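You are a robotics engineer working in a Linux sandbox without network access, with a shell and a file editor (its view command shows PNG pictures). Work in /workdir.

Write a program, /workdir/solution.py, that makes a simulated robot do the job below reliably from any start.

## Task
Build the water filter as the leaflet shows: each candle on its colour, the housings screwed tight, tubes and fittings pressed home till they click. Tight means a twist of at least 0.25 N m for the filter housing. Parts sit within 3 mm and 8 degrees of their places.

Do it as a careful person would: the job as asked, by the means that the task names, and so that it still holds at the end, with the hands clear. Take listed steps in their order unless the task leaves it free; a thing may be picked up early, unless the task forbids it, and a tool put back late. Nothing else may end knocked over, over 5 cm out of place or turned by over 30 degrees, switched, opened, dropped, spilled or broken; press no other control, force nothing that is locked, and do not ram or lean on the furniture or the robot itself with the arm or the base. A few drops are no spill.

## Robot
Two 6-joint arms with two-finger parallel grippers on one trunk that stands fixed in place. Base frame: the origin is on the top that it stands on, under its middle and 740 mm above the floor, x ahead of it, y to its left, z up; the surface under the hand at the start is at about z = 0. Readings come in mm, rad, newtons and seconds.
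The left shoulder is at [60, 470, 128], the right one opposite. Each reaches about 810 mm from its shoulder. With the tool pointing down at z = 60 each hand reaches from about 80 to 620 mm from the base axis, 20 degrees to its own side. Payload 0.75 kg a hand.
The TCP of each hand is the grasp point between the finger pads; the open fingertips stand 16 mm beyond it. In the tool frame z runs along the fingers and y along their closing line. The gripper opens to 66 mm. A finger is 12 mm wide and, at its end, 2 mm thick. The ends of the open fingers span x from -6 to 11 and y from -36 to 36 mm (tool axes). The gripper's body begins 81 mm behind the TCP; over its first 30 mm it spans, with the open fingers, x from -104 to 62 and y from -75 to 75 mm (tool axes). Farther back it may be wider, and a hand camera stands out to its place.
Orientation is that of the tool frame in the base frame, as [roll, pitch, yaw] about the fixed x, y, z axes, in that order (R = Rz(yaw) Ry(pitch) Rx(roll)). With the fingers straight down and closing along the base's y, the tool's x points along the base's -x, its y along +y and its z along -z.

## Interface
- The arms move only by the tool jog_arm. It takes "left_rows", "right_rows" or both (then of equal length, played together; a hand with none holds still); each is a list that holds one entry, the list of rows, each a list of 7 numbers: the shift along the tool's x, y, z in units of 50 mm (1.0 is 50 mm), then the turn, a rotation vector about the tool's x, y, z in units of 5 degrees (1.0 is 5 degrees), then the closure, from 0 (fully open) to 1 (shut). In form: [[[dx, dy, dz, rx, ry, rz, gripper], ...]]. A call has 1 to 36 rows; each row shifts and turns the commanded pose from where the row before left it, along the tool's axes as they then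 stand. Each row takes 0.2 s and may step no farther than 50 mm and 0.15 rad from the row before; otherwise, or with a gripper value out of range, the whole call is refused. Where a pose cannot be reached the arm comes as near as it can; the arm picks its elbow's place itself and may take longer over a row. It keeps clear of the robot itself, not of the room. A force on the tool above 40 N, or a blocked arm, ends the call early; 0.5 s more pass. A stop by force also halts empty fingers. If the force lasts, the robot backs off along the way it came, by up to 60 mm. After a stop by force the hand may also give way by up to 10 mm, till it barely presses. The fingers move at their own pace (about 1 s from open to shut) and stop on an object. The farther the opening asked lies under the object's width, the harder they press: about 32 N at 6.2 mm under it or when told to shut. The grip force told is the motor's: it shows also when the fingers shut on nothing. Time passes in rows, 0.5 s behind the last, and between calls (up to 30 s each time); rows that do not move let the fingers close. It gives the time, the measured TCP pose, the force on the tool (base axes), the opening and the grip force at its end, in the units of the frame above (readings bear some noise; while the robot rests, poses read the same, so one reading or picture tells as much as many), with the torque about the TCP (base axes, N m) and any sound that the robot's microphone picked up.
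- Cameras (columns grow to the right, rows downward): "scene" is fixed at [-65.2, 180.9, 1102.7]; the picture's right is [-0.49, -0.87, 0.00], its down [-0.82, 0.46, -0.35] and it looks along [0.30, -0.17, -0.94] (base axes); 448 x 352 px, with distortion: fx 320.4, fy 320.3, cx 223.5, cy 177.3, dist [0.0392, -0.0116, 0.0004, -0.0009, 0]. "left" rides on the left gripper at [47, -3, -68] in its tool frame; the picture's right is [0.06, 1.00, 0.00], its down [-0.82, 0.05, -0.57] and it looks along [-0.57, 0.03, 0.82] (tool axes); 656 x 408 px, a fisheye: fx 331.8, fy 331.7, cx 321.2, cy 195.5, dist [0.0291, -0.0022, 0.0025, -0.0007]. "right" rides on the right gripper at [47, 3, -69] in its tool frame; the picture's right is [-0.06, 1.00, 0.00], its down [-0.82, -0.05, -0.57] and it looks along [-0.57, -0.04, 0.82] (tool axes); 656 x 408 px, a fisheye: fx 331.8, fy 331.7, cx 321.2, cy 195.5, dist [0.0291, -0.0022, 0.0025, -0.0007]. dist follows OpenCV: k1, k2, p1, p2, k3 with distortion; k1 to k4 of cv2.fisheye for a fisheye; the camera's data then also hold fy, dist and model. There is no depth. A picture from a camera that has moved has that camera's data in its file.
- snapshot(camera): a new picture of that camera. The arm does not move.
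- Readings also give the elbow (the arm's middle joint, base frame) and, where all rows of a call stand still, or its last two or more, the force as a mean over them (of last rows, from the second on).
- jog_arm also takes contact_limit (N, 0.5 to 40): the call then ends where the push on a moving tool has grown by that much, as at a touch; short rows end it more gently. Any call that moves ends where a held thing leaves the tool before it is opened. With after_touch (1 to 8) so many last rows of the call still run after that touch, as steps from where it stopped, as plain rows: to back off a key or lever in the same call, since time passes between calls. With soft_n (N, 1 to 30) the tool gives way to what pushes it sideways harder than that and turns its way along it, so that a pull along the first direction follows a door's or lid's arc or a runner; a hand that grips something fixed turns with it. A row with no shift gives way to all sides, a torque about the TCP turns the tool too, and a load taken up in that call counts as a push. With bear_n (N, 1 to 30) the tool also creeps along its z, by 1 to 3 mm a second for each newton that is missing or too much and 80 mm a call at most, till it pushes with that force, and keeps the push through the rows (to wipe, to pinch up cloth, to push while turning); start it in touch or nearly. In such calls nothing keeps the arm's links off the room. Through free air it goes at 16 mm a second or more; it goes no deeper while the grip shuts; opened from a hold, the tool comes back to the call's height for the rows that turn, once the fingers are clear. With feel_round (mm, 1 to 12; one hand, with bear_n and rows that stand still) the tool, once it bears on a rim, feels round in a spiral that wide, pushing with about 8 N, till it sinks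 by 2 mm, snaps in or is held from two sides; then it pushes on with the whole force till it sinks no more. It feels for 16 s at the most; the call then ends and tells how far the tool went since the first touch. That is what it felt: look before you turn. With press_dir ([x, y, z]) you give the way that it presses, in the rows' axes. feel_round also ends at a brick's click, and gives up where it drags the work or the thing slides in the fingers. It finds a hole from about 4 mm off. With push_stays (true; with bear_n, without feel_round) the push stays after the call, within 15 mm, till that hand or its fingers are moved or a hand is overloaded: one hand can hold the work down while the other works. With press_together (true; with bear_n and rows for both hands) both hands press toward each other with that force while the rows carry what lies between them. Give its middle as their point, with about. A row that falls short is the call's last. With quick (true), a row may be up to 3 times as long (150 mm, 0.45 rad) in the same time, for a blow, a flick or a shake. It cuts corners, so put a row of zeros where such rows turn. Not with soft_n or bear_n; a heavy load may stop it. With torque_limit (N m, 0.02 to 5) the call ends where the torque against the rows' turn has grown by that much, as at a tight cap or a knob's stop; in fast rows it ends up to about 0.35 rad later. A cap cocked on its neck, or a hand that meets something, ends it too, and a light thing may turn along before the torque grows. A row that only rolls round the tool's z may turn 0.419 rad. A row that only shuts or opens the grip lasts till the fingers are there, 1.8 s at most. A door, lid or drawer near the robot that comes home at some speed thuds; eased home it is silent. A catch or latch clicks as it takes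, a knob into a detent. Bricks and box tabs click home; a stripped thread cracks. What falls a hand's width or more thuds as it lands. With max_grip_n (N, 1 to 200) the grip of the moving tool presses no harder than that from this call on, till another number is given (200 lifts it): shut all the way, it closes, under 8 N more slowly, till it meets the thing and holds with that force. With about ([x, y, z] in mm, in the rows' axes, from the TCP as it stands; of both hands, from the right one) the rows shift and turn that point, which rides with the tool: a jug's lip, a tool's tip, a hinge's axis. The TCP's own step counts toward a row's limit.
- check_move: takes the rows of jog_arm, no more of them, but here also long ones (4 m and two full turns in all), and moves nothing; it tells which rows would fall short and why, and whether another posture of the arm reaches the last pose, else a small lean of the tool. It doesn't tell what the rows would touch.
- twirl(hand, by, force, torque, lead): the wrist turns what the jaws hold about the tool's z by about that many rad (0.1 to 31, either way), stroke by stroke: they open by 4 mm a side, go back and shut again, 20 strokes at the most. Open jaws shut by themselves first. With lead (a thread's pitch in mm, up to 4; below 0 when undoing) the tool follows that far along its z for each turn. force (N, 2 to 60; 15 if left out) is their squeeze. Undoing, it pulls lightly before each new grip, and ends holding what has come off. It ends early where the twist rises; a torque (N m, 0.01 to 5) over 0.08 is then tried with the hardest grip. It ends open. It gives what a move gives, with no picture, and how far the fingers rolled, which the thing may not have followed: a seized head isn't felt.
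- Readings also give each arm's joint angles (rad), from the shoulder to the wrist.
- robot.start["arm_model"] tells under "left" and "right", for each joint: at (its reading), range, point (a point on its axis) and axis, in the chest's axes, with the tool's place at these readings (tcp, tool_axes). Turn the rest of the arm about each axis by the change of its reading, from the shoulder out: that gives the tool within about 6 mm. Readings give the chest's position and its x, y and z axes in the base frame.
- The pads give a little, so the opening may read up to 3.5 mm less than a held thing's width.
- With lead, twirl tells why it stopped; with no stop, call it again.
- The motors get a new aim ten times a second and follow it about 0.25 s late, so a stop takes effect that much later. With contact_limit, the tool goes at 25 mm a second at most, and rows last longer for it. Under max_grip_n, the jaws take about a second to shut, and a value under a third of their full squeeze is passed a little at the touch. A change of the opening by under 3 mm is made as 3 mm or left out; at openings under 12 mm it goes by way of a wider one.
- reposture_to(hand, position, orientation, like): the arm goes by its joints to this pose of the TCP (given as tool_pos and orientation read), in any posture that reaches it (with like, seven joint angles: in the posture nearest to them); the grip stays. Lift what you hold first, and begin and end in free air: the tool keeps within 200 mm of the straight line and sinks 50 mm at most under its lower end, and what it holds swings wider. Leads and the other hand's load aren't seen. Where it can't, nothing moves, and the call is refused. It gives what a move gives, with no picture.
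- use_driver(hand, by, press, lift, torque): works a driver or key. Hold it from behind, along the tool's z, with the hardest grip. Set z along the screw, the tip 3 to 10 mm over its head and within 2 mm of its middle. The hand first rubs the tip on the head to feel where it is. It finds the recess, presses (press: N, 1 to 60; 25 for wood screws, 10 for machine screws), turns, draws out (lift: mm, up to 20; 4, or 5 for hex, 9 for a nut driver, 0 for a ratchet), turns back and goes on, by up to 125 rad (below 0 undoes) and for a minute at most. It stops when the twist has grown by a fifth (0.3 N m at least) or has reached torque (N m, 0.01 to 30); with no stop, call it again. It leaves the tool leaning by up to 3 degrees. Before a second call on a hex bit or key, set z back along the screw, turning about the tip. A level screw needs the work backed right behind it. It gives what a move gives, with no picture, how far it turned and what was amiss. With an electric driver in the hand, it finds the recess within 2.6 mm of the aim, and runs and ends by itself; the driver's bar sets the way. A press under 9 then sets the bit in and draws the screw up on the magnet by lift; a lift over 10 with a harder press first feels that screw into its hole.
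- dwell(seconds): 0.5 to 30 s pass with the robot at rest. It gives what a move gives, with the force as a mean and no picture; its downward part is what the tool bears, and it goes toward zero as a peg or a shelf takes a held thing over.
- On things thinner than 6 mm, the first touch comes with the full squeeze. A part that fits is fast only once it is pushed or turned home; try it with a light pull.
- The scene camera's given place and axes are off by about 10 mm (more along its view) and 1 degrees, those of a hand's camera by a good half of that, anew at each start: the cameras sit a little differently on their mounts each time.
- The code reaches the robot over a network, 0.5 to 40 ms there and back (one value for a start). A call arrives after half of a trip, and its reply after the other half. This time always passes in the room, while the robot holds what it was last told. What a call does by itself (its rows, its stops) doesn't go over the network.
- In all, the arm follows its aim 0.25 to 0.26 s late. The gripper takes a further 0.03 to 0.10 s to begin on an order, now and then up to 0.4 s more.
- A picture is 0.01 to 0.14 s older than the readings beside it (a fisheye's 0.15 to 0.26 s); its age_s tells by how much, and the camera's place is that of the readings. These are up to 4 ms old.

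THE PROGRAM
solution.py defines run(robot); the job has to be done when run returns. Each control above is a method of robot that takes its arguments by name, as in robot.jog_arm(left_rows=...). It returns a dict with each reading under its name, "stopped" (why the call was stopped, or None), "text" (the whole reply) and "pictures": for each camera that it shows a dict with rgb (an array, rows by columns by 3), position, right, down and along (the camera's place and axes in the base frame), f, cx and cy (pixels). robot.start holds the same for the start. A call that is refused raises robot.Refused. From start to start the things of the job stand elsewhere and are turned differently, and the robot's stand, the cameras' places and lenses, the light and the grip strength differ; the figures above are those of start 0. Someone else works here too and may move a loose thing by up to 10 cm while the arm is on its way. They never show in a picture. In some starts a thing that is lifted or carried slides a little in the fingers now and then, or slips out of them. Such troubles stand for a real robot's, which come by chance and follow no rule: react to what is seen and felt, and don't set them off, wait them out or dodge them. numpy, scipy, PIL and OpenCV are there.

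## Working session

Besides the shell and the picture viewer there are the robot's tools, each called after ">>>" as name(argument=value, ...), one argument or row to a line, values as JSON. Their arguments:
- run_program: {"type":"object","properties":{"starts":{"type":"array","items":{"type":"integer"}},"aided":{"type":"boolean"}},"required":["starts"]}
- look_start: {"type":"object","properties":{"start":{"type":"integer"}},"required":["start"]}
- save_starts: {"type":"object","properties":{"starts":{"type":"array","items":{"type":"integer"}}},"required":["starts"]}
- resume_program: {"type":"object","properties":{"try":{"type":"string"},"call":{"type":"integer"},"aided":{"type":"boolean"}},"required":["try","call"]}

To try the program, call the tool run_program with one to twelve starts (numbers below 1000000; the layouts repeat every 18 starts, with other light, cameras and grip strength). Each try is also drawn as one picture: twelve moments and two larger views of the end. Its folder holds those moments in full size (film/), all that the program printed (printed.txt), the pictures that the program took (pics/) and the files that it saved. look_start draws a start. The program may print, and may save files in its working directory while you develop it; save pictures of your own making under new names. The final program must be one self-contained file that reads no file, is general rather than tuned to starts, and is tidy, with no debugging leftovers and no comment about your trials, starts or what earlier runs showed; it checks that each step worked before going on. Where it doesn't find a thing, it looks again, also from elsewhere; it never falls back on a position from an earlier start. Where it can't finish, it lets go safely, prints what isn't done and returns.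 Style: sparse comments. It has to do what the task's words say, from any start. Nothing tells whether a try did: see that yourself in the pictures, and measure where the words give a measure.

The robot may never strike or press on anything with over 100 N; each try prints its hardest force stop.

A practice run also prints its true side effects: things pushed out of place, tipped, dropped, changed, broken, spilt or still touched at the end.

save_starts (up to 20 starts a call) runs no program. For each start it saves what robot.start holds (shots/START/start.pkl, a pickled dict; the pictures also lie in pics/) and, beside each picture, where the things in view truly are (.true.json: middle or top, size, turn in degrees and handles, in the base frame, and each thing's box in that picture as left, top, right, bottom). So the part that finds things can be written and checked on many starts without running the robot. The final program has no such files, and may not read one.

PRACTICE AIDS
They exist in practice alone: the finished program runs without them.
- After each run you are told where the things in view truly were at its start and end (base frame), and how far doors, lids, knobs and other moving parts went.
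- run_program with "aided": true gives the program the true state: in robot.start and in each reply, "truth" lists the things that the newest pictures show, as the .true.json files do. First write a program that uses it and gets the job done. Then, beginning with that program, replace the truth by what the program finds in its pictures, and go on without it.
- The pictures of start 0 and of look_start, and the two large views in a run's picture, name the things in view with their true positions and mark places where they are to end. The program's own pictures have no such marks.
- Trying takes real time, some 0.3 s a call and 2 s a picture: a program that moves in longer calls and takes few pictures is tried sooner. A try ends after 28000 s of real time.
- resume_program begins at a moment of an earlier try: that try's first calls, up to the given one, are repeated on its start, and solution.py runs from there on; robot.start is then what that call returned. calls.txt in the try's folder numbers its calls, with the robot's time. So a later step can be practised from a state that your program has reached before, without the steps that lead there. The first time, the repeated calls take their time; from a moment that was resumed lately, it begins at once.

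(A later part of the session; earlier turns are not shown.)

>>> run_program(
  starts=[0,12,16],
  aided=true,
)

```text
start 0: the program ran to its end; ended at 79 s after 70 calls; force stops 0; side effects: none; picture: runs/004_start0/film.png
truly, at the start (base frame, mm): sealing ring middle [234.0, -460.0, 18.0], turned -86.0 degrees; sediment candle middle [420.0, -96.0, 38.0], turned -89.0 degrees; candle bung middle [254.0, -550.0, 14.0], turned -95.0 degrees; sealing ring middle [322.0, -454.0, 18.0], turned -86.0 degrees; carbon candle middle [335.0, 37.0, 38.0], turned -95.0 degrees; candle bung middle [312.0, -555.0, 14.0], turned -95.0 degrees; sealing ring middle [409.0, -448.0, 18.0], turned -86.0 degrees; mineral candle middle [388.0, -42.0, 38.0], turned -81.0 degrees; candle bung middle [370.0, -560.0, 14.0], turned -95.0 degrees; filter housing middle [407.0, -197.0, 50.0], turned -83.0 degrees; filter housing middle [408.0, -273.0, 50.0], turned -85.0 degrees; filter housing middle [414.0, -374.0, 50.0], turned -91.0 degrees; link tube middle [216.0, 143.0, 32.0], turned -93.0 degrees; link tube middle [266.0, 140.0, 32.0], turned -93.0 degrees; inlet elbow middle [358.0, 118.0, 25.0], turned -93.0 degrees; pressure gauge middle [324.0, 162.0, 26.0], turned -93.0 degrees
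truly, at the end (base frame, mm): sealing ring middle [234.0, -460.0, 18.0], turned -86.0 degrees; sediment candle middle [420.0, -96.0, 38.0], turned -89.0 degrees; candle bung middle [254.0, -550.0, 14.0], turned -95.0 degrees; sealing ring middle [322.0, -454.0, 18.0], turned -86.0 degrees; carbon candle middle [335.0, 37.0, 38.0], turned -95.0 degrees; candle bung middle [312.0, -555.0, 14.0], turned -95.0 degrees; sealing ring middle [409.0, -448.0, 18.0], turned -86.0 degrees; mineral candle middle [388.0, -42.0, 38.0], turned -81.0 degrees; candle bung middle [370.0, -560.0, 14.0], turned -95.0 degrees; filter housing middle [407.0, -197.0, 50.0], turned -83.0 degrees; filter housing middle [408.0, -273.0, 50.0], turned -85.0 degrees; filter housing middle [414.0, -374.0, 50.0], turned -91.0 degrees; link tube middle [216.0, 143.0, 32.0], turned -93.0 degrees; link tube middle [266.0, 140.0, 32.0], turned -93.0 degrees; inlet elbow middle [358.0, 118.0, 25.0], turned -93.0 degrees; pressure gauge middle [324.0, 162.0, 26.0], turned -93.0 degrees
  0.03 -0.07] F [-6.3, -3.1, -3.1] None t 18.5
go [ 300. -150.  170.] err [ 0.3 -4.2 -0.5] [-0.57 -0.09 -0.01] F [-4.7, -7.0, -2.6] None t 20.2
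go [ 280. -100.  170.] err [ 1.2 -4.  -2. ] [-0.87 -0.02 -0.19] F [-5.1, -9.1, -2.8] None t 25.0
go [300. -80. 170.] err [-2.7 -1.7 -2.3] [-0.69 -0.1   0.81] F [-6.6, -9.4, -2.7] None t 27.3
go [ 290. -200.  180.] err [ 0.8  2.  -2.4] [-0.72  0.23 -0.38] F [6.5, 7.8, 1.8] None t 30.8
go [ 200. -170.  140.] err [ 2.6 -0.4 -1.3] [-0.84 -0.29  0.01] F [2.3, 7.7, 0.8] None t 32.4
go [ 250. -170.  180.] err [-1.1 -1.7 -0.7] [-0.57 -0.12  0.12] F [-5.5, -5.4, -3.4] None t 34.5
go [ 250. -100.  160.] err [ 1.7  0.2 -5.2] [-1.3  -0.    0.09] F [5.9, 6.5, -0.1] None t 36.4
go [ 250. -250.  160.] err [0.6 1.  3. ] [ 0.2  -0.4  -0.21] F [2.3, 0.3, 2.6] None t 38.8
go [ 270. -450.  200.] err [0.4 2.5 1. ] [ 0.21  0.11 -0.09] F [4.2, 2.1, 1.6] None t 40.9
go [ 280. -500.  120.] err [-0.4  1.5  3.8] [ 0.32 -0.4  -0.09] F [0.8, 1.5, 3.1] None t 42.4
go [ 380. -450.  180.] err [-4.4 -0.7  0.5] [ 0.32  0.46 -0.09] F [-7.4, -1.3, -2.9] None t 44.1
go [ 380. -280.  200.] err [-4.5 -1.4 -1.2] [-0.21  0.4  -0.02] F [-7.2, -4.8, -3.1] None t 46.1
go [ 350. -100.  180.] err [-1.4 -3.4 -1. ] [-0.61  0.23  0.04] F [-7.6, -9.8, -3.4] None t 48.0
go [ 280. -400.  270.] err [0.1 3.8 1.5] [-0.03  0.   -0.21] F [5.2, 2.8, 4.3] None t 50.5
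go [250. 150. 250.] err [ 0.6  0.4 -4.4] [ 1.01 -0.4  -0.09] F [-3.8, 8.6, -5.3] None t 53.0
go [200. 130. 150.] err [ 4.7 -1.1  1.2] [ 0.26 -0.8  -0.09] F [1.4, -0.5, 3.2] None t 54.6
go [300. 130. 130.] err [-0.2  4.5 -3. ] [ 1.12 -0.29 -0.02] F [-5.7, 7.8, -2.6] None t 56.1
go [250.   0. 200.] err [-0.7  3.2 -8.2] [ 1.18 -0.52 -0.2 ] F [-5.6, 15.2, -5.0] None t 57.8
go [220. -30. 130.] err [ 4.   2.2 -2.9] [ 0.61 -0.8  -0.09] F [0.8, -2.0, 3.9] None t 59.4
go [220. -90. 150.] err [  1.4   1.4 -19.3] [ 2.38 -0.29 -0.09] F [4.5, -14.9, 1.7] None t 60.9
go [ 220. -170.  150.] err [  3.6   6.  -13. ] [ 2.1  -0.68  0.33] F [-4.7, 16.6, -1.5] None t 62.4
go [280.  20. 200.] err [ -0.9  -3.1 -13.6] [ 1.89 -0.19  0.03] F [5.8, -13.3, 2.1] None t 65.0
go [300.  30. 200.] err [ -2.3  -1.  -10.3] [ 2.01 -0.04 -0.1 ] F [-4.9, 8.4, -5.6] None t 67.3
go [330. 200. 230.] err [ 2.2 -3.9 -6.5] [1.38 0.02 0.13] F [7.2, -7.9, 4.4] None t 69.2
go [330.  60. 230.] err [ 2.5  2.4 -4.4] [ 1.2  -0.61 -0.25] F [-8.9, 13.6, -7.3] None t 75.2
go [300. 130. 230.] err [ 2.2 -1.8 -5.9] [ 1.38 -0.21  0.68] F [5.0, -9.9, 2.6] None t 78.7

start 12: the program ran to its end; ended at 79 s after 70 calls; force stops 0; side effects: none; picture: runs/004_start12/film.png
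truly, at the start (base frame, mm): sealing ring middle [236.0, -454.0, 18.0], turned -87.0 degrees; sediment candle middle [405.0, -103.0, 38.0], turned -87.0 degrees; candle bung middle [260.0, -570.0, 14.0], turned -89.0 degrees; sealing ring middle [324.0, -450.0, 18.0], turned -87.0 degrees; carbon candle middle [404.0, 56.0, 38.0], turned -97.0 degrees; candle bung middle [318.0, -569.0, 14.0], turned -89.0 degrees; sealing ring middle [412.0, -446.0, 18.0], turned -87.0 degrees; mineral candle middle [408.0, -22.0, 38.0], turned -83.0 degrees; candle bung middle [376.0, -568.0, 14.0], turned -89.0 degrees; filter housing middle [413.0, -180.0, 50.0], turned -92.0 degrees; filter housing middle [398.0, -275.0, 50.0], turned -87.0 degrees; filter housing middle [407.0, -361.0, 50.0], turned -87.0 degrees; link tube middle [124.0, 68.0, 32.0], turned -80.0 degrees; link tube middle [173.0, 77.0, 32.0], turned -80.0 degrees; inlet elbow middle [268.0, 77.0, 25.0], turned -80.0 degrees; pressure gauge middle [225.0, 112.0, 26.0], turned -80.0 degrees
truly, at the end (base frame, mm): sealing ring middle [236.0, -454.0, 18.0], turned -87.0 degrees; sediment candle middle [405.0, -103.0, 38.0], turned -87.0 degrees; candle bung middle [260.0, -570.0, 14.0], turned -89.0 degrees; sealing ring middle [324.0, -450.0, 18.0], turned -87.0 degrees; carbon candle middle [404.0, 56.0, 38.0], turned -97.0 degrees; candle bung middle [318.0, -569.0, 14.0], turned -89.0 degrees; sealing ring middle [412.0, -446.0, 18.0], turned -87.0 degrees; mineral candle middle [408.0, -22.0, 38.0], turned -83.0 degrees; candle bung middle [376.0, -568.0, 14.0], turned -89.0 degrees; filter housing middle [413.0, -180.0, 50.0], turned -92.0 degrees; filter housing middle [398.0, -275.0, 50.0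], turned -87.0 degrees; filter housing middle [407.0, -361.0, 50.0], turned -87.0 degrees; link tube middle [124.0, 68.0, 32.0], turned -80.0 degrees; link tube middle [173.0, 77.0, 32.0], turned -80.0 degrees; inlet elbow middle [268.0, 77.0, 25.0], turned -80.0 degrees; pressure gauge middle [225.0, 112.0, 26.0], turned -80.0 degrees
  0.1 ] F [-6.0, -3.2, -2.1] None t 18.7
go [ 300. -150.  170.] err [-2.9 -4.9 -3.3] [-0.97 -0.09  0.22] F [-5.0, -7.5, -2.7] None t 20.4
go [ 280. -100.  170.] err [ 1.3 -5.3 -2.5] [-1.12 -0.02  0.1 ] F [-3.7, -7.8, -2.6] None t 25.1
go [300. -80. 170.] err [-2.6 -2.3 -4.7] [-0.92 -0.21  0.7 ] F [-6.2, -8.5, -3.6] None t 27.4
go [ 290. -200.  180.] err [ 0.1  2.  -3.4] [-1.18  0.12 -0.49] F [5.1, 7.4, 1.0] None t 31.0
go [ 200. -170.  140.] err [ 0.3 -0.6 -2.7] [-1.05 -0.11 -0.18] F [3.5, 6.8, 1.9] None t 32.5
go [ 250. -170.  180.] err [-1.9 -2.3 -2.1] [-1.   -0.4  -0.25] F [-5.8, -7.1, -4.3] None t 34.6
go [ 250. -100.  160.] err [ 0.9 -1.9 -5.9] [-1.47  0.   -0.09] F [5.5, 6.4, 0.8] None t 36.5
go [ 250. -250.  160.] err [ 2.  -1.1  0.3] [-0.37 -0.29  0.09] F [3.5, 3.1, 1.6] None t 38.9
go [ 270. -450.  200.] err [-0.7  2.2 -1.3] [-0.32  0.11  0.09] F [3.4, 3.0, 0.8] None t 41.0
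go [ 280. -500.  120.] err [-0.2  1.8  3.2] [ 0.03 -0.52 -0.21] F [-0.3, 0.9, 4.1] None t 42.5
go [ 380. -450.  180.] err [-3.9 -3.1 -0.2] [-0.09  0.23 -0.32] F [-6.2, -1.6, -3.0] None t 44.2
go [ 380. -280.  200.] err [-4.3 -4.5 -1.4] [-0.49  0.23 -0.09] F [-6.3, -4.4, -2.9] None t 46.2
go [ 350. -100.  180.] err [-1.2 -4.7 -3.6] [-0.89 -0.    0.02] F [-7.0, -9.1, -3.5] None t 48.1
go [ 280. -400.  270.] err [-4.7  3.7  1. ] [-0.32 -0.23 -0.21] F [4.2, 2.6, 3.9] None t 50.6
go [250. 150. 250.] err [ 0.7  1.1 -2.3] [ 0.89 -0.   -0.09] F [-4.1, 8.2, -5.5] None t 53.1
go [200. 130. 150.] err [ 3.4 -0.1  3.5] [ 0.32 -0.4   0.04] F [1.5, -0.6, 2.9] None t 54.6
go [300. 130. 130.] err [-1.5  3.7 -3.3] [ 1.07  0.11 -0.02] F [-5.3, 7.7, -1.8] None t 56.2
go [250.   0. 200.] err [ 1.7 -0.  -2.4] [ 1.18 -0.06 -0.21] F [-6.2, 16.6, -6.5] None t 57.9
go [220. -30. 130.] err [ 1.3  1.8 -1.4] [ 0.49 -0.4  -0.09] F [0.0, -1.4, 3.4] None t 59.4
go [220. -90. 150.] err [  0.1  -1.2 -16.8] [ 2.09 -0.23 -0.09] F [5.3, -17.0, 1.0] None t 61.0
go [ 220. -170.  150.] err [  6.5   2.  -10.5] [ 1.81 -0.63  0.22] F [-3.9, 13.9, -2.2] None t 62.5
go [280.  20. 200.] err [ -0.8  -3.1 -14.4] [2.13 0.14 0.2 ] F [5.2, -10.7, 1.2] None t 65.0
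go [300.  30. 200.] err [ -0.6  -1.9 -13.4] [2.01 0.04 0.13] F [1.9, -3.5, -0.8] None t 67.3
go [330. 200. 230.] err [ 3.  -3.  -8.1] [ 1.32 -0.09  0.18] F [6.2, -7.5, 3.6] None t 69.3
go [330.  60. 230.] err [ 1.7  3.1 -4.5] [ 0.97 -0.21 -0.01] F [-8.3, 12.2, -6.0] None t 75.2
go [300. 130. 230.] err [ 2.9 -1.1 -8.1] [ 1.28 -0.1   0.39] F [5.0, -9.5, 2.3] None t 78.7

start 16: the program ran to its end; ended at 81 s after 70 calls; force stops 0; side effects: none; picture: runs/004_start16/film.png
truly, at the start (base frame, mm): sealing ring middle [255.0, -443.0, 18.0], turned -91.0 degrees; sediment candle middle [393.0, -94.0, 38.0], turned -79.0 degrees; candle bung middle [245.0, -544.0, 14.0], turned -95.0 degrees; sealing ring middle [343.0, -444.0, 18.0], turned -91.0 degrees; carbon candle middle [472.0, -22.0, 38.0], turned -93.0 degrees; candle bung middle [303.0, -549.0, 14.0], turned -95.0 degrees; sealing ring middle [431.0, -445.0, 18.0], turned -91.0 degrees; mineral candle middle [405.0, -26.0, 38.0], turned -86.0 degrees; candle bung middle [361.0, -554.0, 14.0], turned -95.0 degrees; filter housing middle [465.0, -173.0, 50.0], turned -92.0 degrees; filter housing middle [483.0, -256.0, 50.0], turned -82.0 degrees; filter housing middle [456.0, -342.0, 50.0], turned -93.0 degrees; link tube middle [277.0, 146.0, 32.0], turned -93.0 degrees; link tube middle [327.0, 144.0, 32.0], turned -93.0 degrees; inlet elbow middle [419.0, 123.0, 25.0], turned -93.0 degrees; pressure gauge middle [385.0, 167.0, 26.0], turned -93.0 degrees
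truly, at the end (base frame, mm): sealing ring middle [255.0, -443.0, 18.0], turned -91.0 degrees; sediment candle middle [393.0, -94.0, 38.0], turned -79.0 degrees; candle bung middle [245.0, -544.0, 14.0], turned -95.0 degrees; sealing ring middle [343.0, -444.0, 18.0], turned -91.0 degrees; carbon candle middle [472.0, -22.0, 38.0], turned -93.0 degrees; candle bung middle [303.0, -549.0, 14.0], turned -95.0 degrees; sealing ring middle [431.0, -445.0, 18.0], turned -91.0 degrees; mineral candle middle [405.0, -26.0, 38.0], turned -86.0 degrees; candle bung middle [361.0, -554.0, 14.0], turned -95.0 degrees; filter housing middle [465.0, -173.0, 50.0], turned -92.0 degrees; filter housing middle [483.0, -256.0, 50.0], turned -82.0 degrees; filter housing middle [456.0, -342.0, 50.0], turned -93.0 degrees; link tube middle [277.0, 146.0, 32.0], turned -93.0 degrees; link tube middle [327.0, 144.0, 32.0], turned -93.0 degrees; inlet elbow middle [419.0, 123.0, 25.0], turned -93.0 degrees; pressure gauge middle [385.0, 167.0, 26.0], turned -93.0 degrees
.52 -0.09 -0.24] F [-6.7, -3.7, -2.9] None t 19.0
go [ 300. -150.  170.] err [-1.1 -4.  -2.3] [-0.8  -0.21 -0.01] F [-5.2, -8.5, -3.0] None t 20.8
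go [ 280. -100.  170.] err [ 1.8 -4.  -2.9] [-1.    0.03 -0.19] F [-3.1, -7.5, -2.5] None t 25.5
go [300. -80. 170.] err [-3.1 -1.9 -3.5] [-0.97 -0.21  0.53] F [-5.5, -9.9, -3.4] None t 27.9
go [ 290. -200.  180.] err [-0.9  2.3 -3.6] [-1.01 -0.17 -0.09] F [5.4, 9.2, 1.8] None t 31.5
go [ 200. -170.  140.] err [ 1.6 -1.5 -2. ] [-0.73 -0.4   0.11] F [2.5, 8.1, 1.1] None t 33.1
go [ 250. -170.  180.] err [-2.  -1.8 -1. ] [-1.06 -0.29  0.06] F [-5.7, -6.4, -3.7] None t 35.3
go [ 250. -100.  160.] err [ 3.3 -1.9 -4.6] [-1.07 -0.28 -0.49] F [6.0, 6.5, 0.9] None t 37.2
go [ 250. -250.  160.] err [1.8 0.4 2.8] [ 0.31 -0.69 -0.26] F [1.8, 1.5, 2.6] None t 39.6
go [ 270. -450.  200.] err [-0.5  1.4  0.2] [-0.03 -0.11  0.09] F [5.1, 1.3, 1.1] None t 41.8
go [ 280. -500.  120.] err [-1.   1.3  3.7] [ 0.09 -0.69  0.09] F [0.6, 1.4, 3.6] None t 43.4
go [ 380. -450.  180.] err [-5.2 -2.7 -0.8] [ 0.09  0.29 -0.21] F [-7.9, -1.9, -3.5] None t 45.2
go [ 380. -280.  200.] err [-3.2 -3.  -1.8] [-0.38  0.23 -0.03] F [-7.2, -5.0, -5.0] None t 47.2
go [ 350. -100.  180.] err [-1.  -3.2 -1.7] [-0.84 -0.    0.09] F [-7.2, -10.3, -4.7] None t 49.2
go [ 280. -400.  270.] err [-1.   3.3  1.4] [-0.09 -0.17  0.02] F [6.1, 2.5, 3.8] None t 51.8
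go [250. 150. 250.] err [-0.8  3.6 -4.8] [ 1.07 -0.11  0.09] F [-5.1, 7.9, -5.1] None t 54.3
go [200. 130. 150.] err [1.8 1.2 0.7] [ 0.32 -0.57  0.09] F [1.5, -1.9, 3.7] None t 55.9
go [300. 130. 130.] err [-1.9  3.6 -3.9] [ 1.12 -0.11  0.32] F [-6.4, 7.8, -2.7] None t 57.5
go [250.   0. 200.] err [-0.2  3.1 -6. ] [ 1.29 -0.17 -0.09] F [-5.7, 14.7, -6.0] None t 59.2
go [220. -30. 130.] err [ 3.3  1.  -1.2] [ 0.61 -0.57  0.09] F [1.6, -2.5, 3.3] None t 60.8
go [220. -90. 150.] err [  1.8   1.2 -18.8] [ 2.49 -0.4   0.21] F [4.3, -14.2, 0.8] None t 62.4
go [ 220. -170.  150.] err [  3.1   4.8 -12.3] [ 2.21 -0.28  0.38] F [-4.5, 16.0, -1.5] None t 64.0
go [280.  20. 200.] err [ -0.1  -1.8 -13.7] [ 1.89  0.22 -0.14] F [7.0, -16.0, 3.3] None t 66.6
go [300.  30. 200.] err [ -1.1  -1.4 -13. ] [ 1.89 -0.09 -0.22] F [2.5, -6.7, -1.2] None t 69.0
go [330. 200. 230.] err [ 1. -2. -4.] [ 1.2  -0.15 -0.1 ] F [7.0, -7.9, 4.4] None t 70.9
go [330.  60. 230.] err [ 0.9  2.  -4.2] [1.32 0.09 0.1 ] F [-7.4, 13.8, -7.9] None t 76.9
go [300. 130. 230.] err [ 1.9 -1.1 -6.9] [1.07 0.19 0.47] F [4.9, -9.7, 3.2] None t 80.5
```

```bash
cd /workdir; cat > mont.py <<'EOF'
import sys,cv2,pickle,numpy as np
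def mont(ims,cols,out,scale=1,labels=None):
    ims=[cv2.resize(i,None,fx=scale,fy=scale,interpolation=cv2.INTER_CUBIC if scale>1 else cv2.INTER_AREA) if scale!=1 else i.copy() for i in ims]
    if labels:
        for i,l in zip(ims,labels): cv2.putText(i,str(l),(4,i.shape[0]-6),0,0.5,(0,255,255),1)
    h=max(i.shape[0] for i in ims); w=max(i.shape[1] for i in ims)
    ims=[cv2.copyMakeBorder(i,0,h-i.shape[0],0,w-i.shape[1],0) for i in ims]
    while len(ims)%cols: ims.append(np.zeros_like(ims[0]))
    cv2.imwrite(out,np.vstack([np.hstack(ims[k:k+cols]) for k in range(0,len(ims),cols)]))
def bgr(f): return np.ascontiguousarray(pickle.load(open(f,'rb'))['pic']['rgb'][...,::-1])
if __name__=='__main__':
    cols=int(sys.argv[1]); sc=float(sys.argv[2]); fs=sys.argv[3:]
    mont([bgr(f) if f.endswith('pkl') else cv2.imread(f) for f in fs],cols,'v/a.png',sc,[f.split('/')[-1][:-4] for f in fs])
EOF
python3 mont.py 3 1 runs/004_start0/v{01,04,05,08,13,18,23,24,30,31,32,33}.pkl
```

```text
(no output)
```

View /workdir/v/a.png

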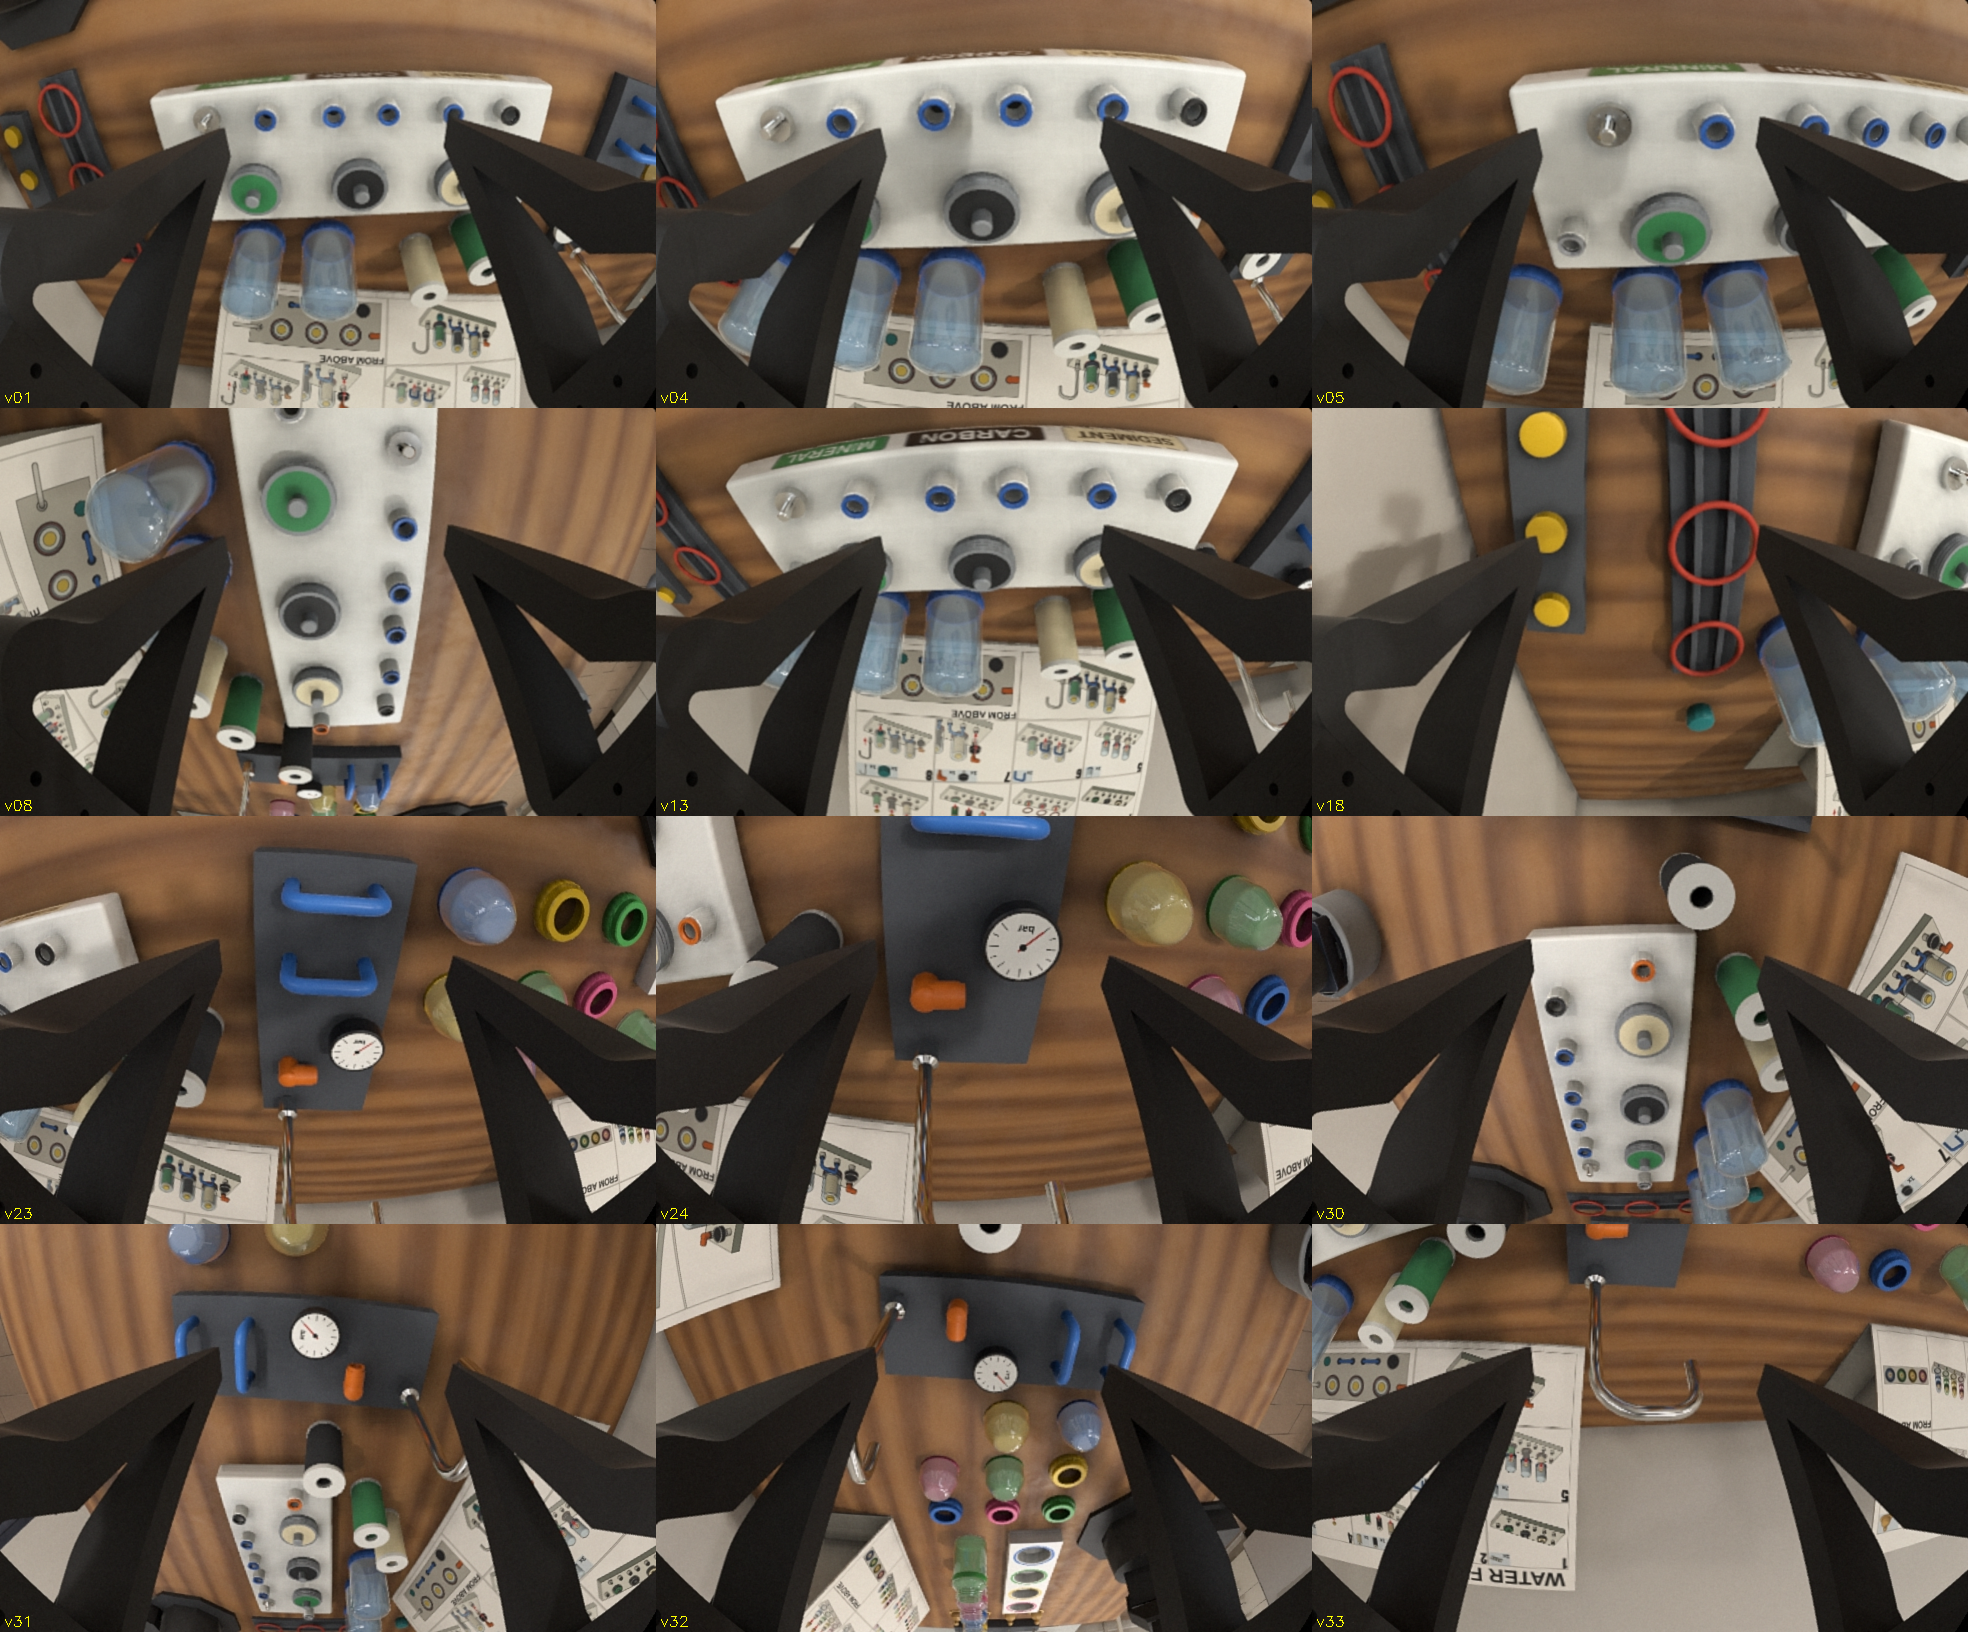

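```bash
cd /workdir; cat > geo.py <<'EOF'
import numpy as np, cv2, pickle
from scipy.spatial.transform import Rotation as Rot
from scipy.optimize import least_squares
np.set_printoptions(precision=2, suppress=True, linewidth=200)
def T_(R=None,p=None):
    T=np.eye(4)
    if R is not None: T[:3,:3]=R
    if p is not None: T[:3,3]=p
    return T
def inv(T): return T_(T[:3,:3].T,-T[:3,:3].T@T[:3,3])
def rv(v): return cv2.Rodrigues(np.asarray(v,float))[0]
def dT(x): return T_(rv(x[3:6]),x[:3])
def logT(T): return np.r_[T[:3,3],Rot.from_matrix(T[:3,:3]).as_rotvec()]
def deg(x): return np.r_[x[:3],np.degrees(x[3:])]
def ap(T,P): return np.asarray(P,float)@T[:3,:3].T+T[:3,3]
def camT(pic):
    R=np.array([pic['right'],pic['down'],pic['along']]).T
    u,_,v=np.linalg.svd(R); return T_(u@v,pic['position'])
def toolT(r,side): return T_(Rot.from_euler('xyz',r[side+'_orientation']).as_matrix(),r[side+'_tool_pos'])
def proj(pic,Pc):
    k=pic['dist']; r=np.hypot(Pc[...,0],Pc[...,1])+1e-9; th=np.arctan2(r,Pc[...,2]); t2=th*th
    d=th*(1+t2*(k[0]+t2*(k[1]+t2*(k[2]+t2*k[3]))))/r
    return np.stack([pic['f']*Pc[...,0]*d+pic['cx'],pic['fy']*Pc[...,1]*d+pic['cy']],-1)
def ray(pic,uv):
    uv=np.asarray(uv,float); k=pic['dist']; x=(uv[...,0]-pic['cx'])/pic['f']; y=(uv[...,1]-pic['cy'])/pic['fy']; d=np.hypot(x,y)+1e-12; th=d.copy()
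    for _ in range(8):
        t2=th*th; th=d/(1+t2*(k[0]+t2*(k[1]+t2*(k[2]+t2*k[3]))))
    return np.stack([np.sin(th)*x/d,np.sin(th)*y/d,np.cos(th)],-1)
def load(f): return pickle.load(open(f,'rb'))
EOF
cat > t1.py <<'EOF'
from geo import *
for i in range(18):
    d=load(f'shots/{i}/start.pkl')
    print(i,[ (d[s+'_gripper_width'],deg(logT(inv(toolT(d,s))@camT(d['pictures'][s]))).round(1).tolist()) for s in('left','right')], d['pictures']['right']['cx'],d['pictures']['right']['dist'][0])
st=load('runs/004_start0/start.pkl'); L=load('runs/004_start0/log.pkl')
def fk(m,q):
    T=np.eye(4)
    for a,p,q0,qq in zip(m['axis'],m['point'],m['at'],q):
        R=rv(np.array(a)*(qq-q0)/max(np.linalg.norm(a),1e-9)); T=T@T_(R,np.array(p)-R@p)
    return T_(p=[0,0,128])@T@T_(np.array(m['tool_axes']).T,m['tcp'])
for e in L[::3]:
    s=e['side']; r=e['r']; print(s,r[s+'_joint angles'],deg(logT(inv(toolT(r,s))@fk(st['arm_model'][s],r[s+'_joint angles']))))
obs={1:dict(nip=(204,122),b4=(265,121),b3=(334,117),b2=(388,115),b1=(453,114),bk=(511,115),sg=(252,196),sb=(361,195),c1=(150,99),c2=(551,86),sed=(429,296)),
4:dict(nip=(114,128),b4=(186,124),b3=(278,114),b2=(360,110),b1=(457,108),bk=(537,112),sb=(326,226),c1=(61,102),c2=(589,70),sed=(421,346)),
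5:dict(nip=(296,135),b4=(405,133),b2=(564,133),b1=(624,135),sg=(361,250),sp=(259,245),c1=(197,88),c4=(247,268),mi=(607,310)),
8:dict(nip=(408,43),b4=(404,122),b3=(400,185),b2=(396,227),b1=(391,269),bk=(386,302),sg=(296,101),sb=(308,219),sc=(316,294),org=(321,321),car=(295,367),mi=(236,331),c2=(401,313)),
30:dict(org=(331,155),bk=(245,191),b1=(253,241),b2=(260,283),b3=(265,308),b4=(272,337),sc=(332,226),sb=(333,296),sg=(333,347),sp=(332,366),car=(389,81),mi=(449,202),c3=(383,117),c2=(218,122),c1=(266,362),c4=(361,365)),
31:dict(car=(323,258),mi=(371,314),sed=(393,339),org=(294,281),bk=(240,292),sc=(297,315),sb=(302,354),sg=(308,389),c2=(218,248),ga=(315,111))}
known=dict(sed=(420,-96,75),mi=(388,-42,75),car=(335,37,75),ga=(324,162,47))
V={k:load(f'runs/004_start0/v{k:02d}.pkl') for k in obs}
names=sorted({n for o in obs.values() for n in o}-set(known))
P0={}
for n in names:
    k=[k for k in obs if n in obs[k]][0]; T=camT(V[k]['pic']); d=T[:3,:3]@ray(V[k]['pic'],obs[k][n]); P0[n]=T[:3,3]+d*(35-T[2,3])/d[2]
def f(x):
    P=dict(zip(names,x[:3*len(names)].reshape(-1,3))); P.update(known); r=[]
    for k,e in zip(obs,x[3*len(names):].reshape(-1,6)):
        T=inv(camT(V[k]['pic'])@dT(e))
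        for n,uv in obs[k].items(): r+=list(proj(V[k]['pic'],ap(T,P[n]))-uv)
        r+=list(e/[10,10,10,.08,.08,.08])
    return np.array(r)
s=least_squares(f,np.r_[np.concatenate([P0[n] for n in names]),np.zeros(6*len(obs))],loss='soft_l1')
print(np.sqrt(np.mean(s.fun**2)))
P=dict(zip(names,s.x[:3*len(names)].reshape(-1,3)))
u=P['sc']-P['sg']; a=np.arctan2(u[1],u[0])-np.pi/2; print(P['sb'],np.degrees(a))
for n in names: print(n,rv([0,0,-a])@(P[n]-P['sb']*[1,1,0]))
print(np.array([deg(e) for e in s.x[3*len(names):].reshape(-1,6)]))
EOF
python3 t1.py
```

```text
0 [(65.9, [47.3, -2.7, -69.1, -27.9, -26.6, 83.7]), (65.9, [46.9, 2.5, -69.5, -26.7, -28.6, 90.3])] 321.2 0.0291
1 [(66.0, [47.4, -3.2, -69.5, -28.2, -26.4, 83.7]), (66.0, [47.0, 2.4, -69.3, -27.0, -28.4, 90.2])] 321.2 0.0291
2 [(66.0, [47.4, -2.7, -69.5, -28.1, -26.5, 83.6]), (66.0, [47.0, 2.5, -69.3, -26.8, -28.5, 90.2])] 321.2 0.0291
3 [(66.0, [47.1, -2.8, -69.3, -28.2, -26.6, 83.6]), (66.0, [47.0, 2.4, -69.2, -26.9, -28.5, 90.2])] 321.2 0.0291
4 [(66.1, [47.1, -2.9, -69.3, -28.1, -26.4, 83.7]), (66.1, [46.3, 2.3, -67.7, -26.9, -28.5, 90.2])] 321.2 0.0291
5 [(66.0, [47.0, -2.9, -69.3, -28.2, -26.5, 83.7]), (66.0, [47.3, 2.5, -69.1, -27.0, -28.6, 90.2])] 321.2 0.0291
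6 [(66.0, [47.2, -3.0, -69.5, -28.1, -26.5, 83.6]), (66.0, [47.1, 2.4, -69.3, -26.9, -28.6, 90.2])] 321.2 0.0291
7 [(66.0, [47.1, -2.9, -69.4, -28.1, -26.5, 83.6]), (66.0, [47.1, 2.3, -69.3, -26.9, -28.6, 90.2])] 321.2 0.0291
8 [(66.0, [47.4, -2.9, -69.6, -28.1, -26.5, 83.7]), (66.0, [47.4, 2.4, -69.5, -26.9, -28.6, 90.3])] 321.2 0.0291
9 [(66.0, [47.2, -2.9, -69.4, -28.2, -26.5, 83.6]), (66.0, [47.1, 2.3, -69.1, -27.0, -28.6, 90.2])] 321.2 0.0291
10 [(66.0, [47.3, -2.9, -69.5, -28.1, -26.4, 83.6]), (66.0, [47.4, 2.5, -69.5, -26.9, -28.5, 90.2])] 321.2 0.0291
11 [(66.0, [47.3, -3.0, -69.2, -28.1, -26.6, 83.6]), (66.0, [47.3, 2.6, -69.5, -26.9, -28.7, 90.2])] 321.2 0.0291
12 [(66.0, [47.1, -3.1, -69.5, -28.1, -26.5, 83.6]), (66.0, [47.3, 2.6, -69.1, -26.8, -28.5, 90.2])] 321.2 0.0291
13 [(66.0, [47.0, -3.1, -69.3, -28.0, -26.3, 83.6]), (66.0, [47.4, 2.3, -69.0, -26.9, -28.5, 90.1])] 321.2 0.0291
14 [(66.0, [47.2, -2.9, -69.5, -28.1, -26.5, 83.6]), (66.0, [47.3, 2.3, -69.3, -27.0, -28.5, 90.2])] 321.2 0.0291
15 [(66.0, [49.3, -2.8, -67.9, -28.0, -26.5, 83.7]), (66.0, [47.3, 2.6, -69.1, -26.8, -28.6, 90.3])] 321.2 0.0291
16 [(66.0, [47.2, -3.0, -69.6, -28.1, -26.5, 83.7]), (66.0, [47.1, 2.6, -69.0, -26.9, -28.6, 90.2])] 321.2 0.0291
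17 [(66.1, [46.9, -3.0, -69.4, -28.1, -26.4, 83.6]), (66.1, [47.1, 2.1, -69.4, -26.8, -28.5, 90.2])] 321.2 0.0291
left [0.162, -0.37, 0.0, 1.84, 0.0, 1.67, 0.162] [-0.36  0.48 -0.14 -0.02 -0.13 -0.02]
right [0.74, -0.469, 0.0, 2.117, -0.005, 1.497, 0.74] [ 0.19  0.03  0.46  0.02  0.02 -0.01]
right [0.845, -0.244, 0.0, 2.239, -0.005, 1.155, 0.846] [ 0.23  0.22  0.01 -0.07 -0.04  0.02]
right [0.677, -0.161, 0.0, 1.95, -0.005, 1.358, -0.89] [ 0.04  0.11  0.01 -0.03 -0.03  0.13]
right [1.025, 0.347, 0.0, 1.299, -0.007, 1.504, 2.581] [ 0.21  0.42  0.09  0.01  0.02 -0.02]
right [0.864, 0.136, 0.0, 1.604, 0.257, 1.639, 0.85] [ 0.21  0.37  0.47 -0.    0.07  0.01]
right [0.103, -0.485, 0.0, 2.124, 0.003, 1.504, 0.103] [-0.29 -0.16  0.03  0.05 -0.06 -0.03]
right [0.538, 0.035, 0.0, 1.625, 0.002, 1.489, 0.538] [ 0.16 -0.06 -0.48 -0.09 -0.03  0.03]
left [1.04, 0.052, 0.0, 1.447, -0.014, 1.653, 1.037] [-0.33  0.04 -0.75  0.08 -0.03 -0.03]
left [1.192, 0.56, 0.0, 0.874, -0.016, 1.724, 1.185] [-0.03 -0.08  0.03 -0.04 -0.02  0.02]
left [1.265, 0.691, 0.0, 0.969, 0.232, 0.853, 1.169] [-0.33  0.17 -0.05  0.01 -0.02  0.02]
left [0.798, 0.103, 0.0, 1.459, -0.017, 1.599, -0.773] [-0.29 -0.13  0.2   0.06  0.07  0.07]
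0.9937067155818727
[ 312.27 -169.61   52.52] 2.588605150697744
b1 [-67.14  69.25  46.06]
b2 [-67.22  19.27  46.77]
b3 [-67.3  -20.2   46.21]
b4 [-67.01 -69.54  46.7 ]
bk [-66.56 118.87  45.82]
c1 [ -89.13 -168.01   26.82]
c2 [-88.31 168.58  25.5 ]
c3 [ 51.07 147.98 -35.02]
c4 [  39.36 -167.39   30.32]
nip [ -68.08 -119.09   42.14]
org [ -0.63 147.09  47.88]
sb [ 0.    0.   52.52]
sc [-0.24 90.26 54.11]
sg [ -0.24 -89.5   53.17]
sp [   1.16 -148.7    44.58]
[[-3.3   0.8  -1.7  -1.07  1.93 -1.99]
 [-3.26  2.83 -1.23 -0.77  1.83 -1.79]
 [-2.54 -1.65 -1.89 -2.18  1.65 -1.54]
 [-2.04  3.33  0.86 -1.33  0.62 -2.75]
 [-0.48 -1.98 -1.43  1.4  -0.76  1.71]
 [ 6.31  1.05  1.39  1.69 -2.82  0.45]]
```

```bash
cd /workdir
python3 - <<'EOF'
from mont import *
d='runs/004_start0/'
c=[(d+'v05.pkl',(220,80,440,290)),(d+'v13.pkl',(60,10,280,220)),(d+'v13.pkl',(370,10,590,220)),(d+'v08.pkl',(230,0,450,210)),(d+'v30.pkl',(210,100,430,310)),('runs/004_start12/v06.pkl',(220,60,440,270))]
mont([bgr(f)[b[1]:b[3],b[0]:b[2]] for f,b in c],3,'v/a.png',2.8)
EOF
```

```text
(no output)
```

View /workdir/v/a.png

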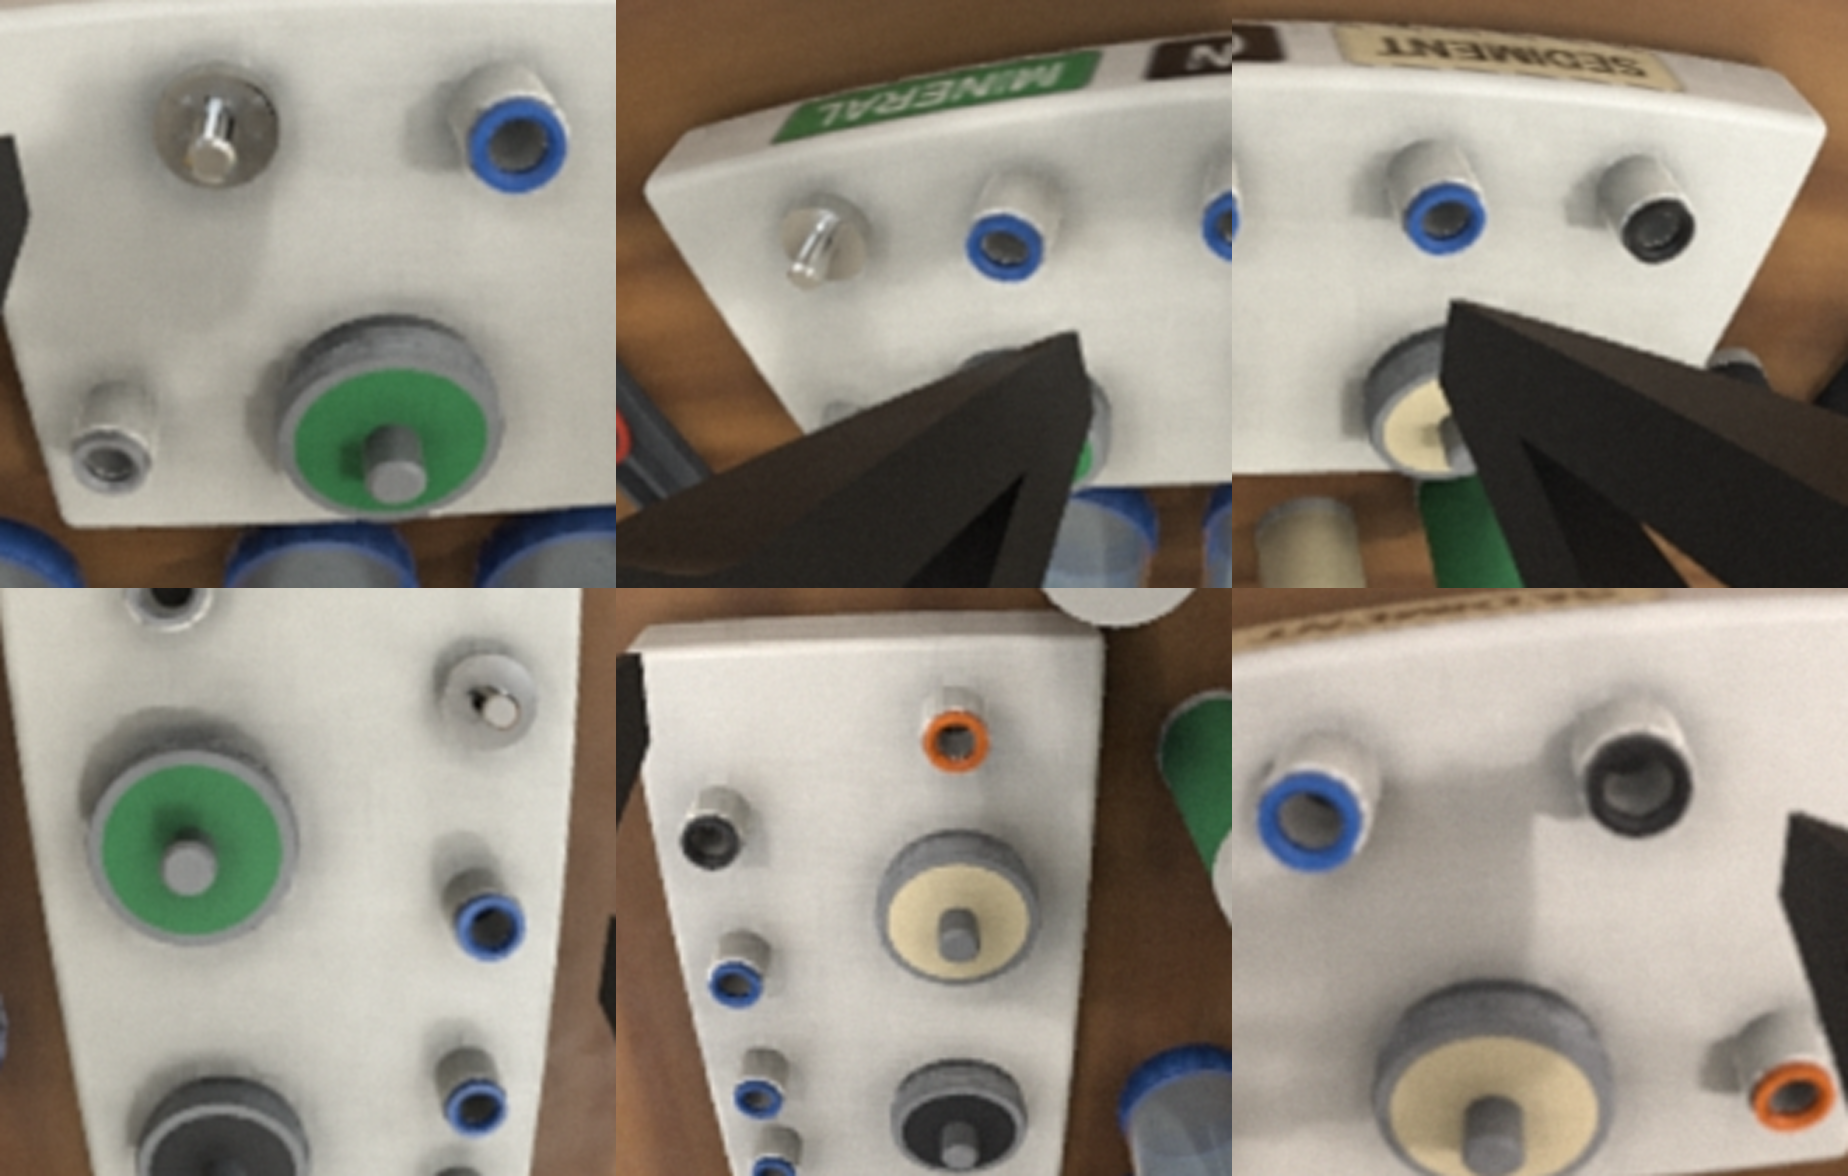

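```bash
cd /workdir; cat > t2.py <<'EOF'
from geo import *
for s in (0,12,16):
    out=[]
    for k in [0,1,4,5,6,8,13,17,18,19,21,22,23,24,26,30,33]:
        im=load(f'runs/004_start{s}/v{k:02d}.pkl')['pic']['rgb'].astype(float)
        m=im.min(2); w=im[m>=np.percentile(m,95)].mean(0)
        out.append(f"{k}:{w.round().astype(int).tolist()} {im.mean():.0f}")
    print(s,' '.join(out))
for i in range(18):
    im=load(f'shots/{i}/start.pkl')['pictures']['right']['rgb'].astype(float)
    m=im.min(2); w=im[m>=np.percentile(m,95)].mean(0); print(w.round(),round(im.mean()),end='; ')
print()
im=load('runs/004_start0/v05.pkl')['pic']['rgb']
print(im[130,384:426].T)
print(im[232,312:336].T)
EOF
python3 t2.py
```

```text
0 0:[239, 237, 224] 111 1:[216, 212, 200] 95 4:[231, 228, 217] 105 5:[210, 208, 197] 90 6:[235, 232, 221] 103 8:[216, 214, 204] 97 13:[226, 221, 208] 107 17:[214, 210, 198] 87 18:[213, 206, 192] 82 19:[214, 208, 193] 86 21:[221, 217, 203] 100 22:[205, 197, 186] 83 23:[210, 202, 190] 77 24:[205, 197, 185] 75 26:[214, 207, 196] 88 30:[211, 204, 194] 91 33:[206, 196, 183] 95
12 0:[230, 220, 209] 101 1:[211, 201, 191] 87 4:[213, 203, 193] 89 5:[215, 205, 195] 92 6:[227, 216, 206] 94 8:[210, 200, 192] 89 13:[208, 197, 187] 92 17:[198, 189, 179] 79 18:[186, 175, 164] 70 19:[188, 176, 164] 78 21:[225, 213, 201] 103 22:[200, 191, 181] 78 23:[200, 191, 180] 76 24:[195, 187, 176] 72 26:[212, 204, 193] 84 30:[214, 205, 194] 84 33:[225, 213, 199] 96
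16 0:[206, 206, 191] 94 1:[197, 197, 182] 87 4:[214, 213, 198] 92 5:[220, 219, 204] 93 6:[211, 211, 196] 92 8:[196, 196, 182] 86 13:[214, 212, 196] 100 17:[183, 182, 167] 77 18:[199, 195, 177] 80 19:[187, 182, 165] 79 21:[207, 205, 188] 92 22:[238, 232, 218] 93 23:[205, 196, 182] 79 24:[237, 229, 212] 88 26:[209, 202, 188] 90 30:[222, 213, 198] 91 33:[238, 229, 210] 99
[213. 209. 197.] 93; [198. 193. 181.] 95; [187. 184. 177.] 83; [167. 169. 166.] 77; [217. 202. 189.] 92; [214. 212. 207.] 102; [191. 188. 179.] 84; [178. 180. 177.] 86; [226. 222. 211.] 101; [199. 191. 181.] 89; [179. 169. 164.] 80; [194. 175. 152.] 80; [198. 187. 175.] 88; [171. 169. 158.] 74; [214. 207. 197.] 95; [189. 183. 169.] 86; [191. 189. 173.] 86; [177. 188. 185.] 88; 
[[136 130 107  89  72  59  55  54  53  51  54  59  63  65  64  61  58  55  55  56  54  55  54  53  55  58  59  61  65  69  69  53  38  32  38  50  60  87 142 169 179 182]
 [135 129 110  99  91  88  92  95  91  83  75  70  67  67  64  61  59  56  55  57  55  56  53  53  55  57  58  59  64  69  73  64  57  60  71  82  89 108 153 172 178 181]
 [125 122 112 115 126 142 155 161 154 135 110  88  72  65  62  59  57  55  54  56  53  53  52  52  52  53  55  57  62  70  84  90  98 110 127 142 145 150 173 174 170 171]]
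[[112 110 108 107 104  97  92  93 103 117 120 121 115 100  82  64  57  56  55  55  56  56  56  56]
 [108 107 106 105 101  95  90  91 103 116 119 121 121 119 117 111 110 112 113 113 113 113 113 113]
 [ 99  98  97  97  95  90  84  87 100 114 116 118 115 102  89  74  68  67  69  69  69  69  69  70]]
```

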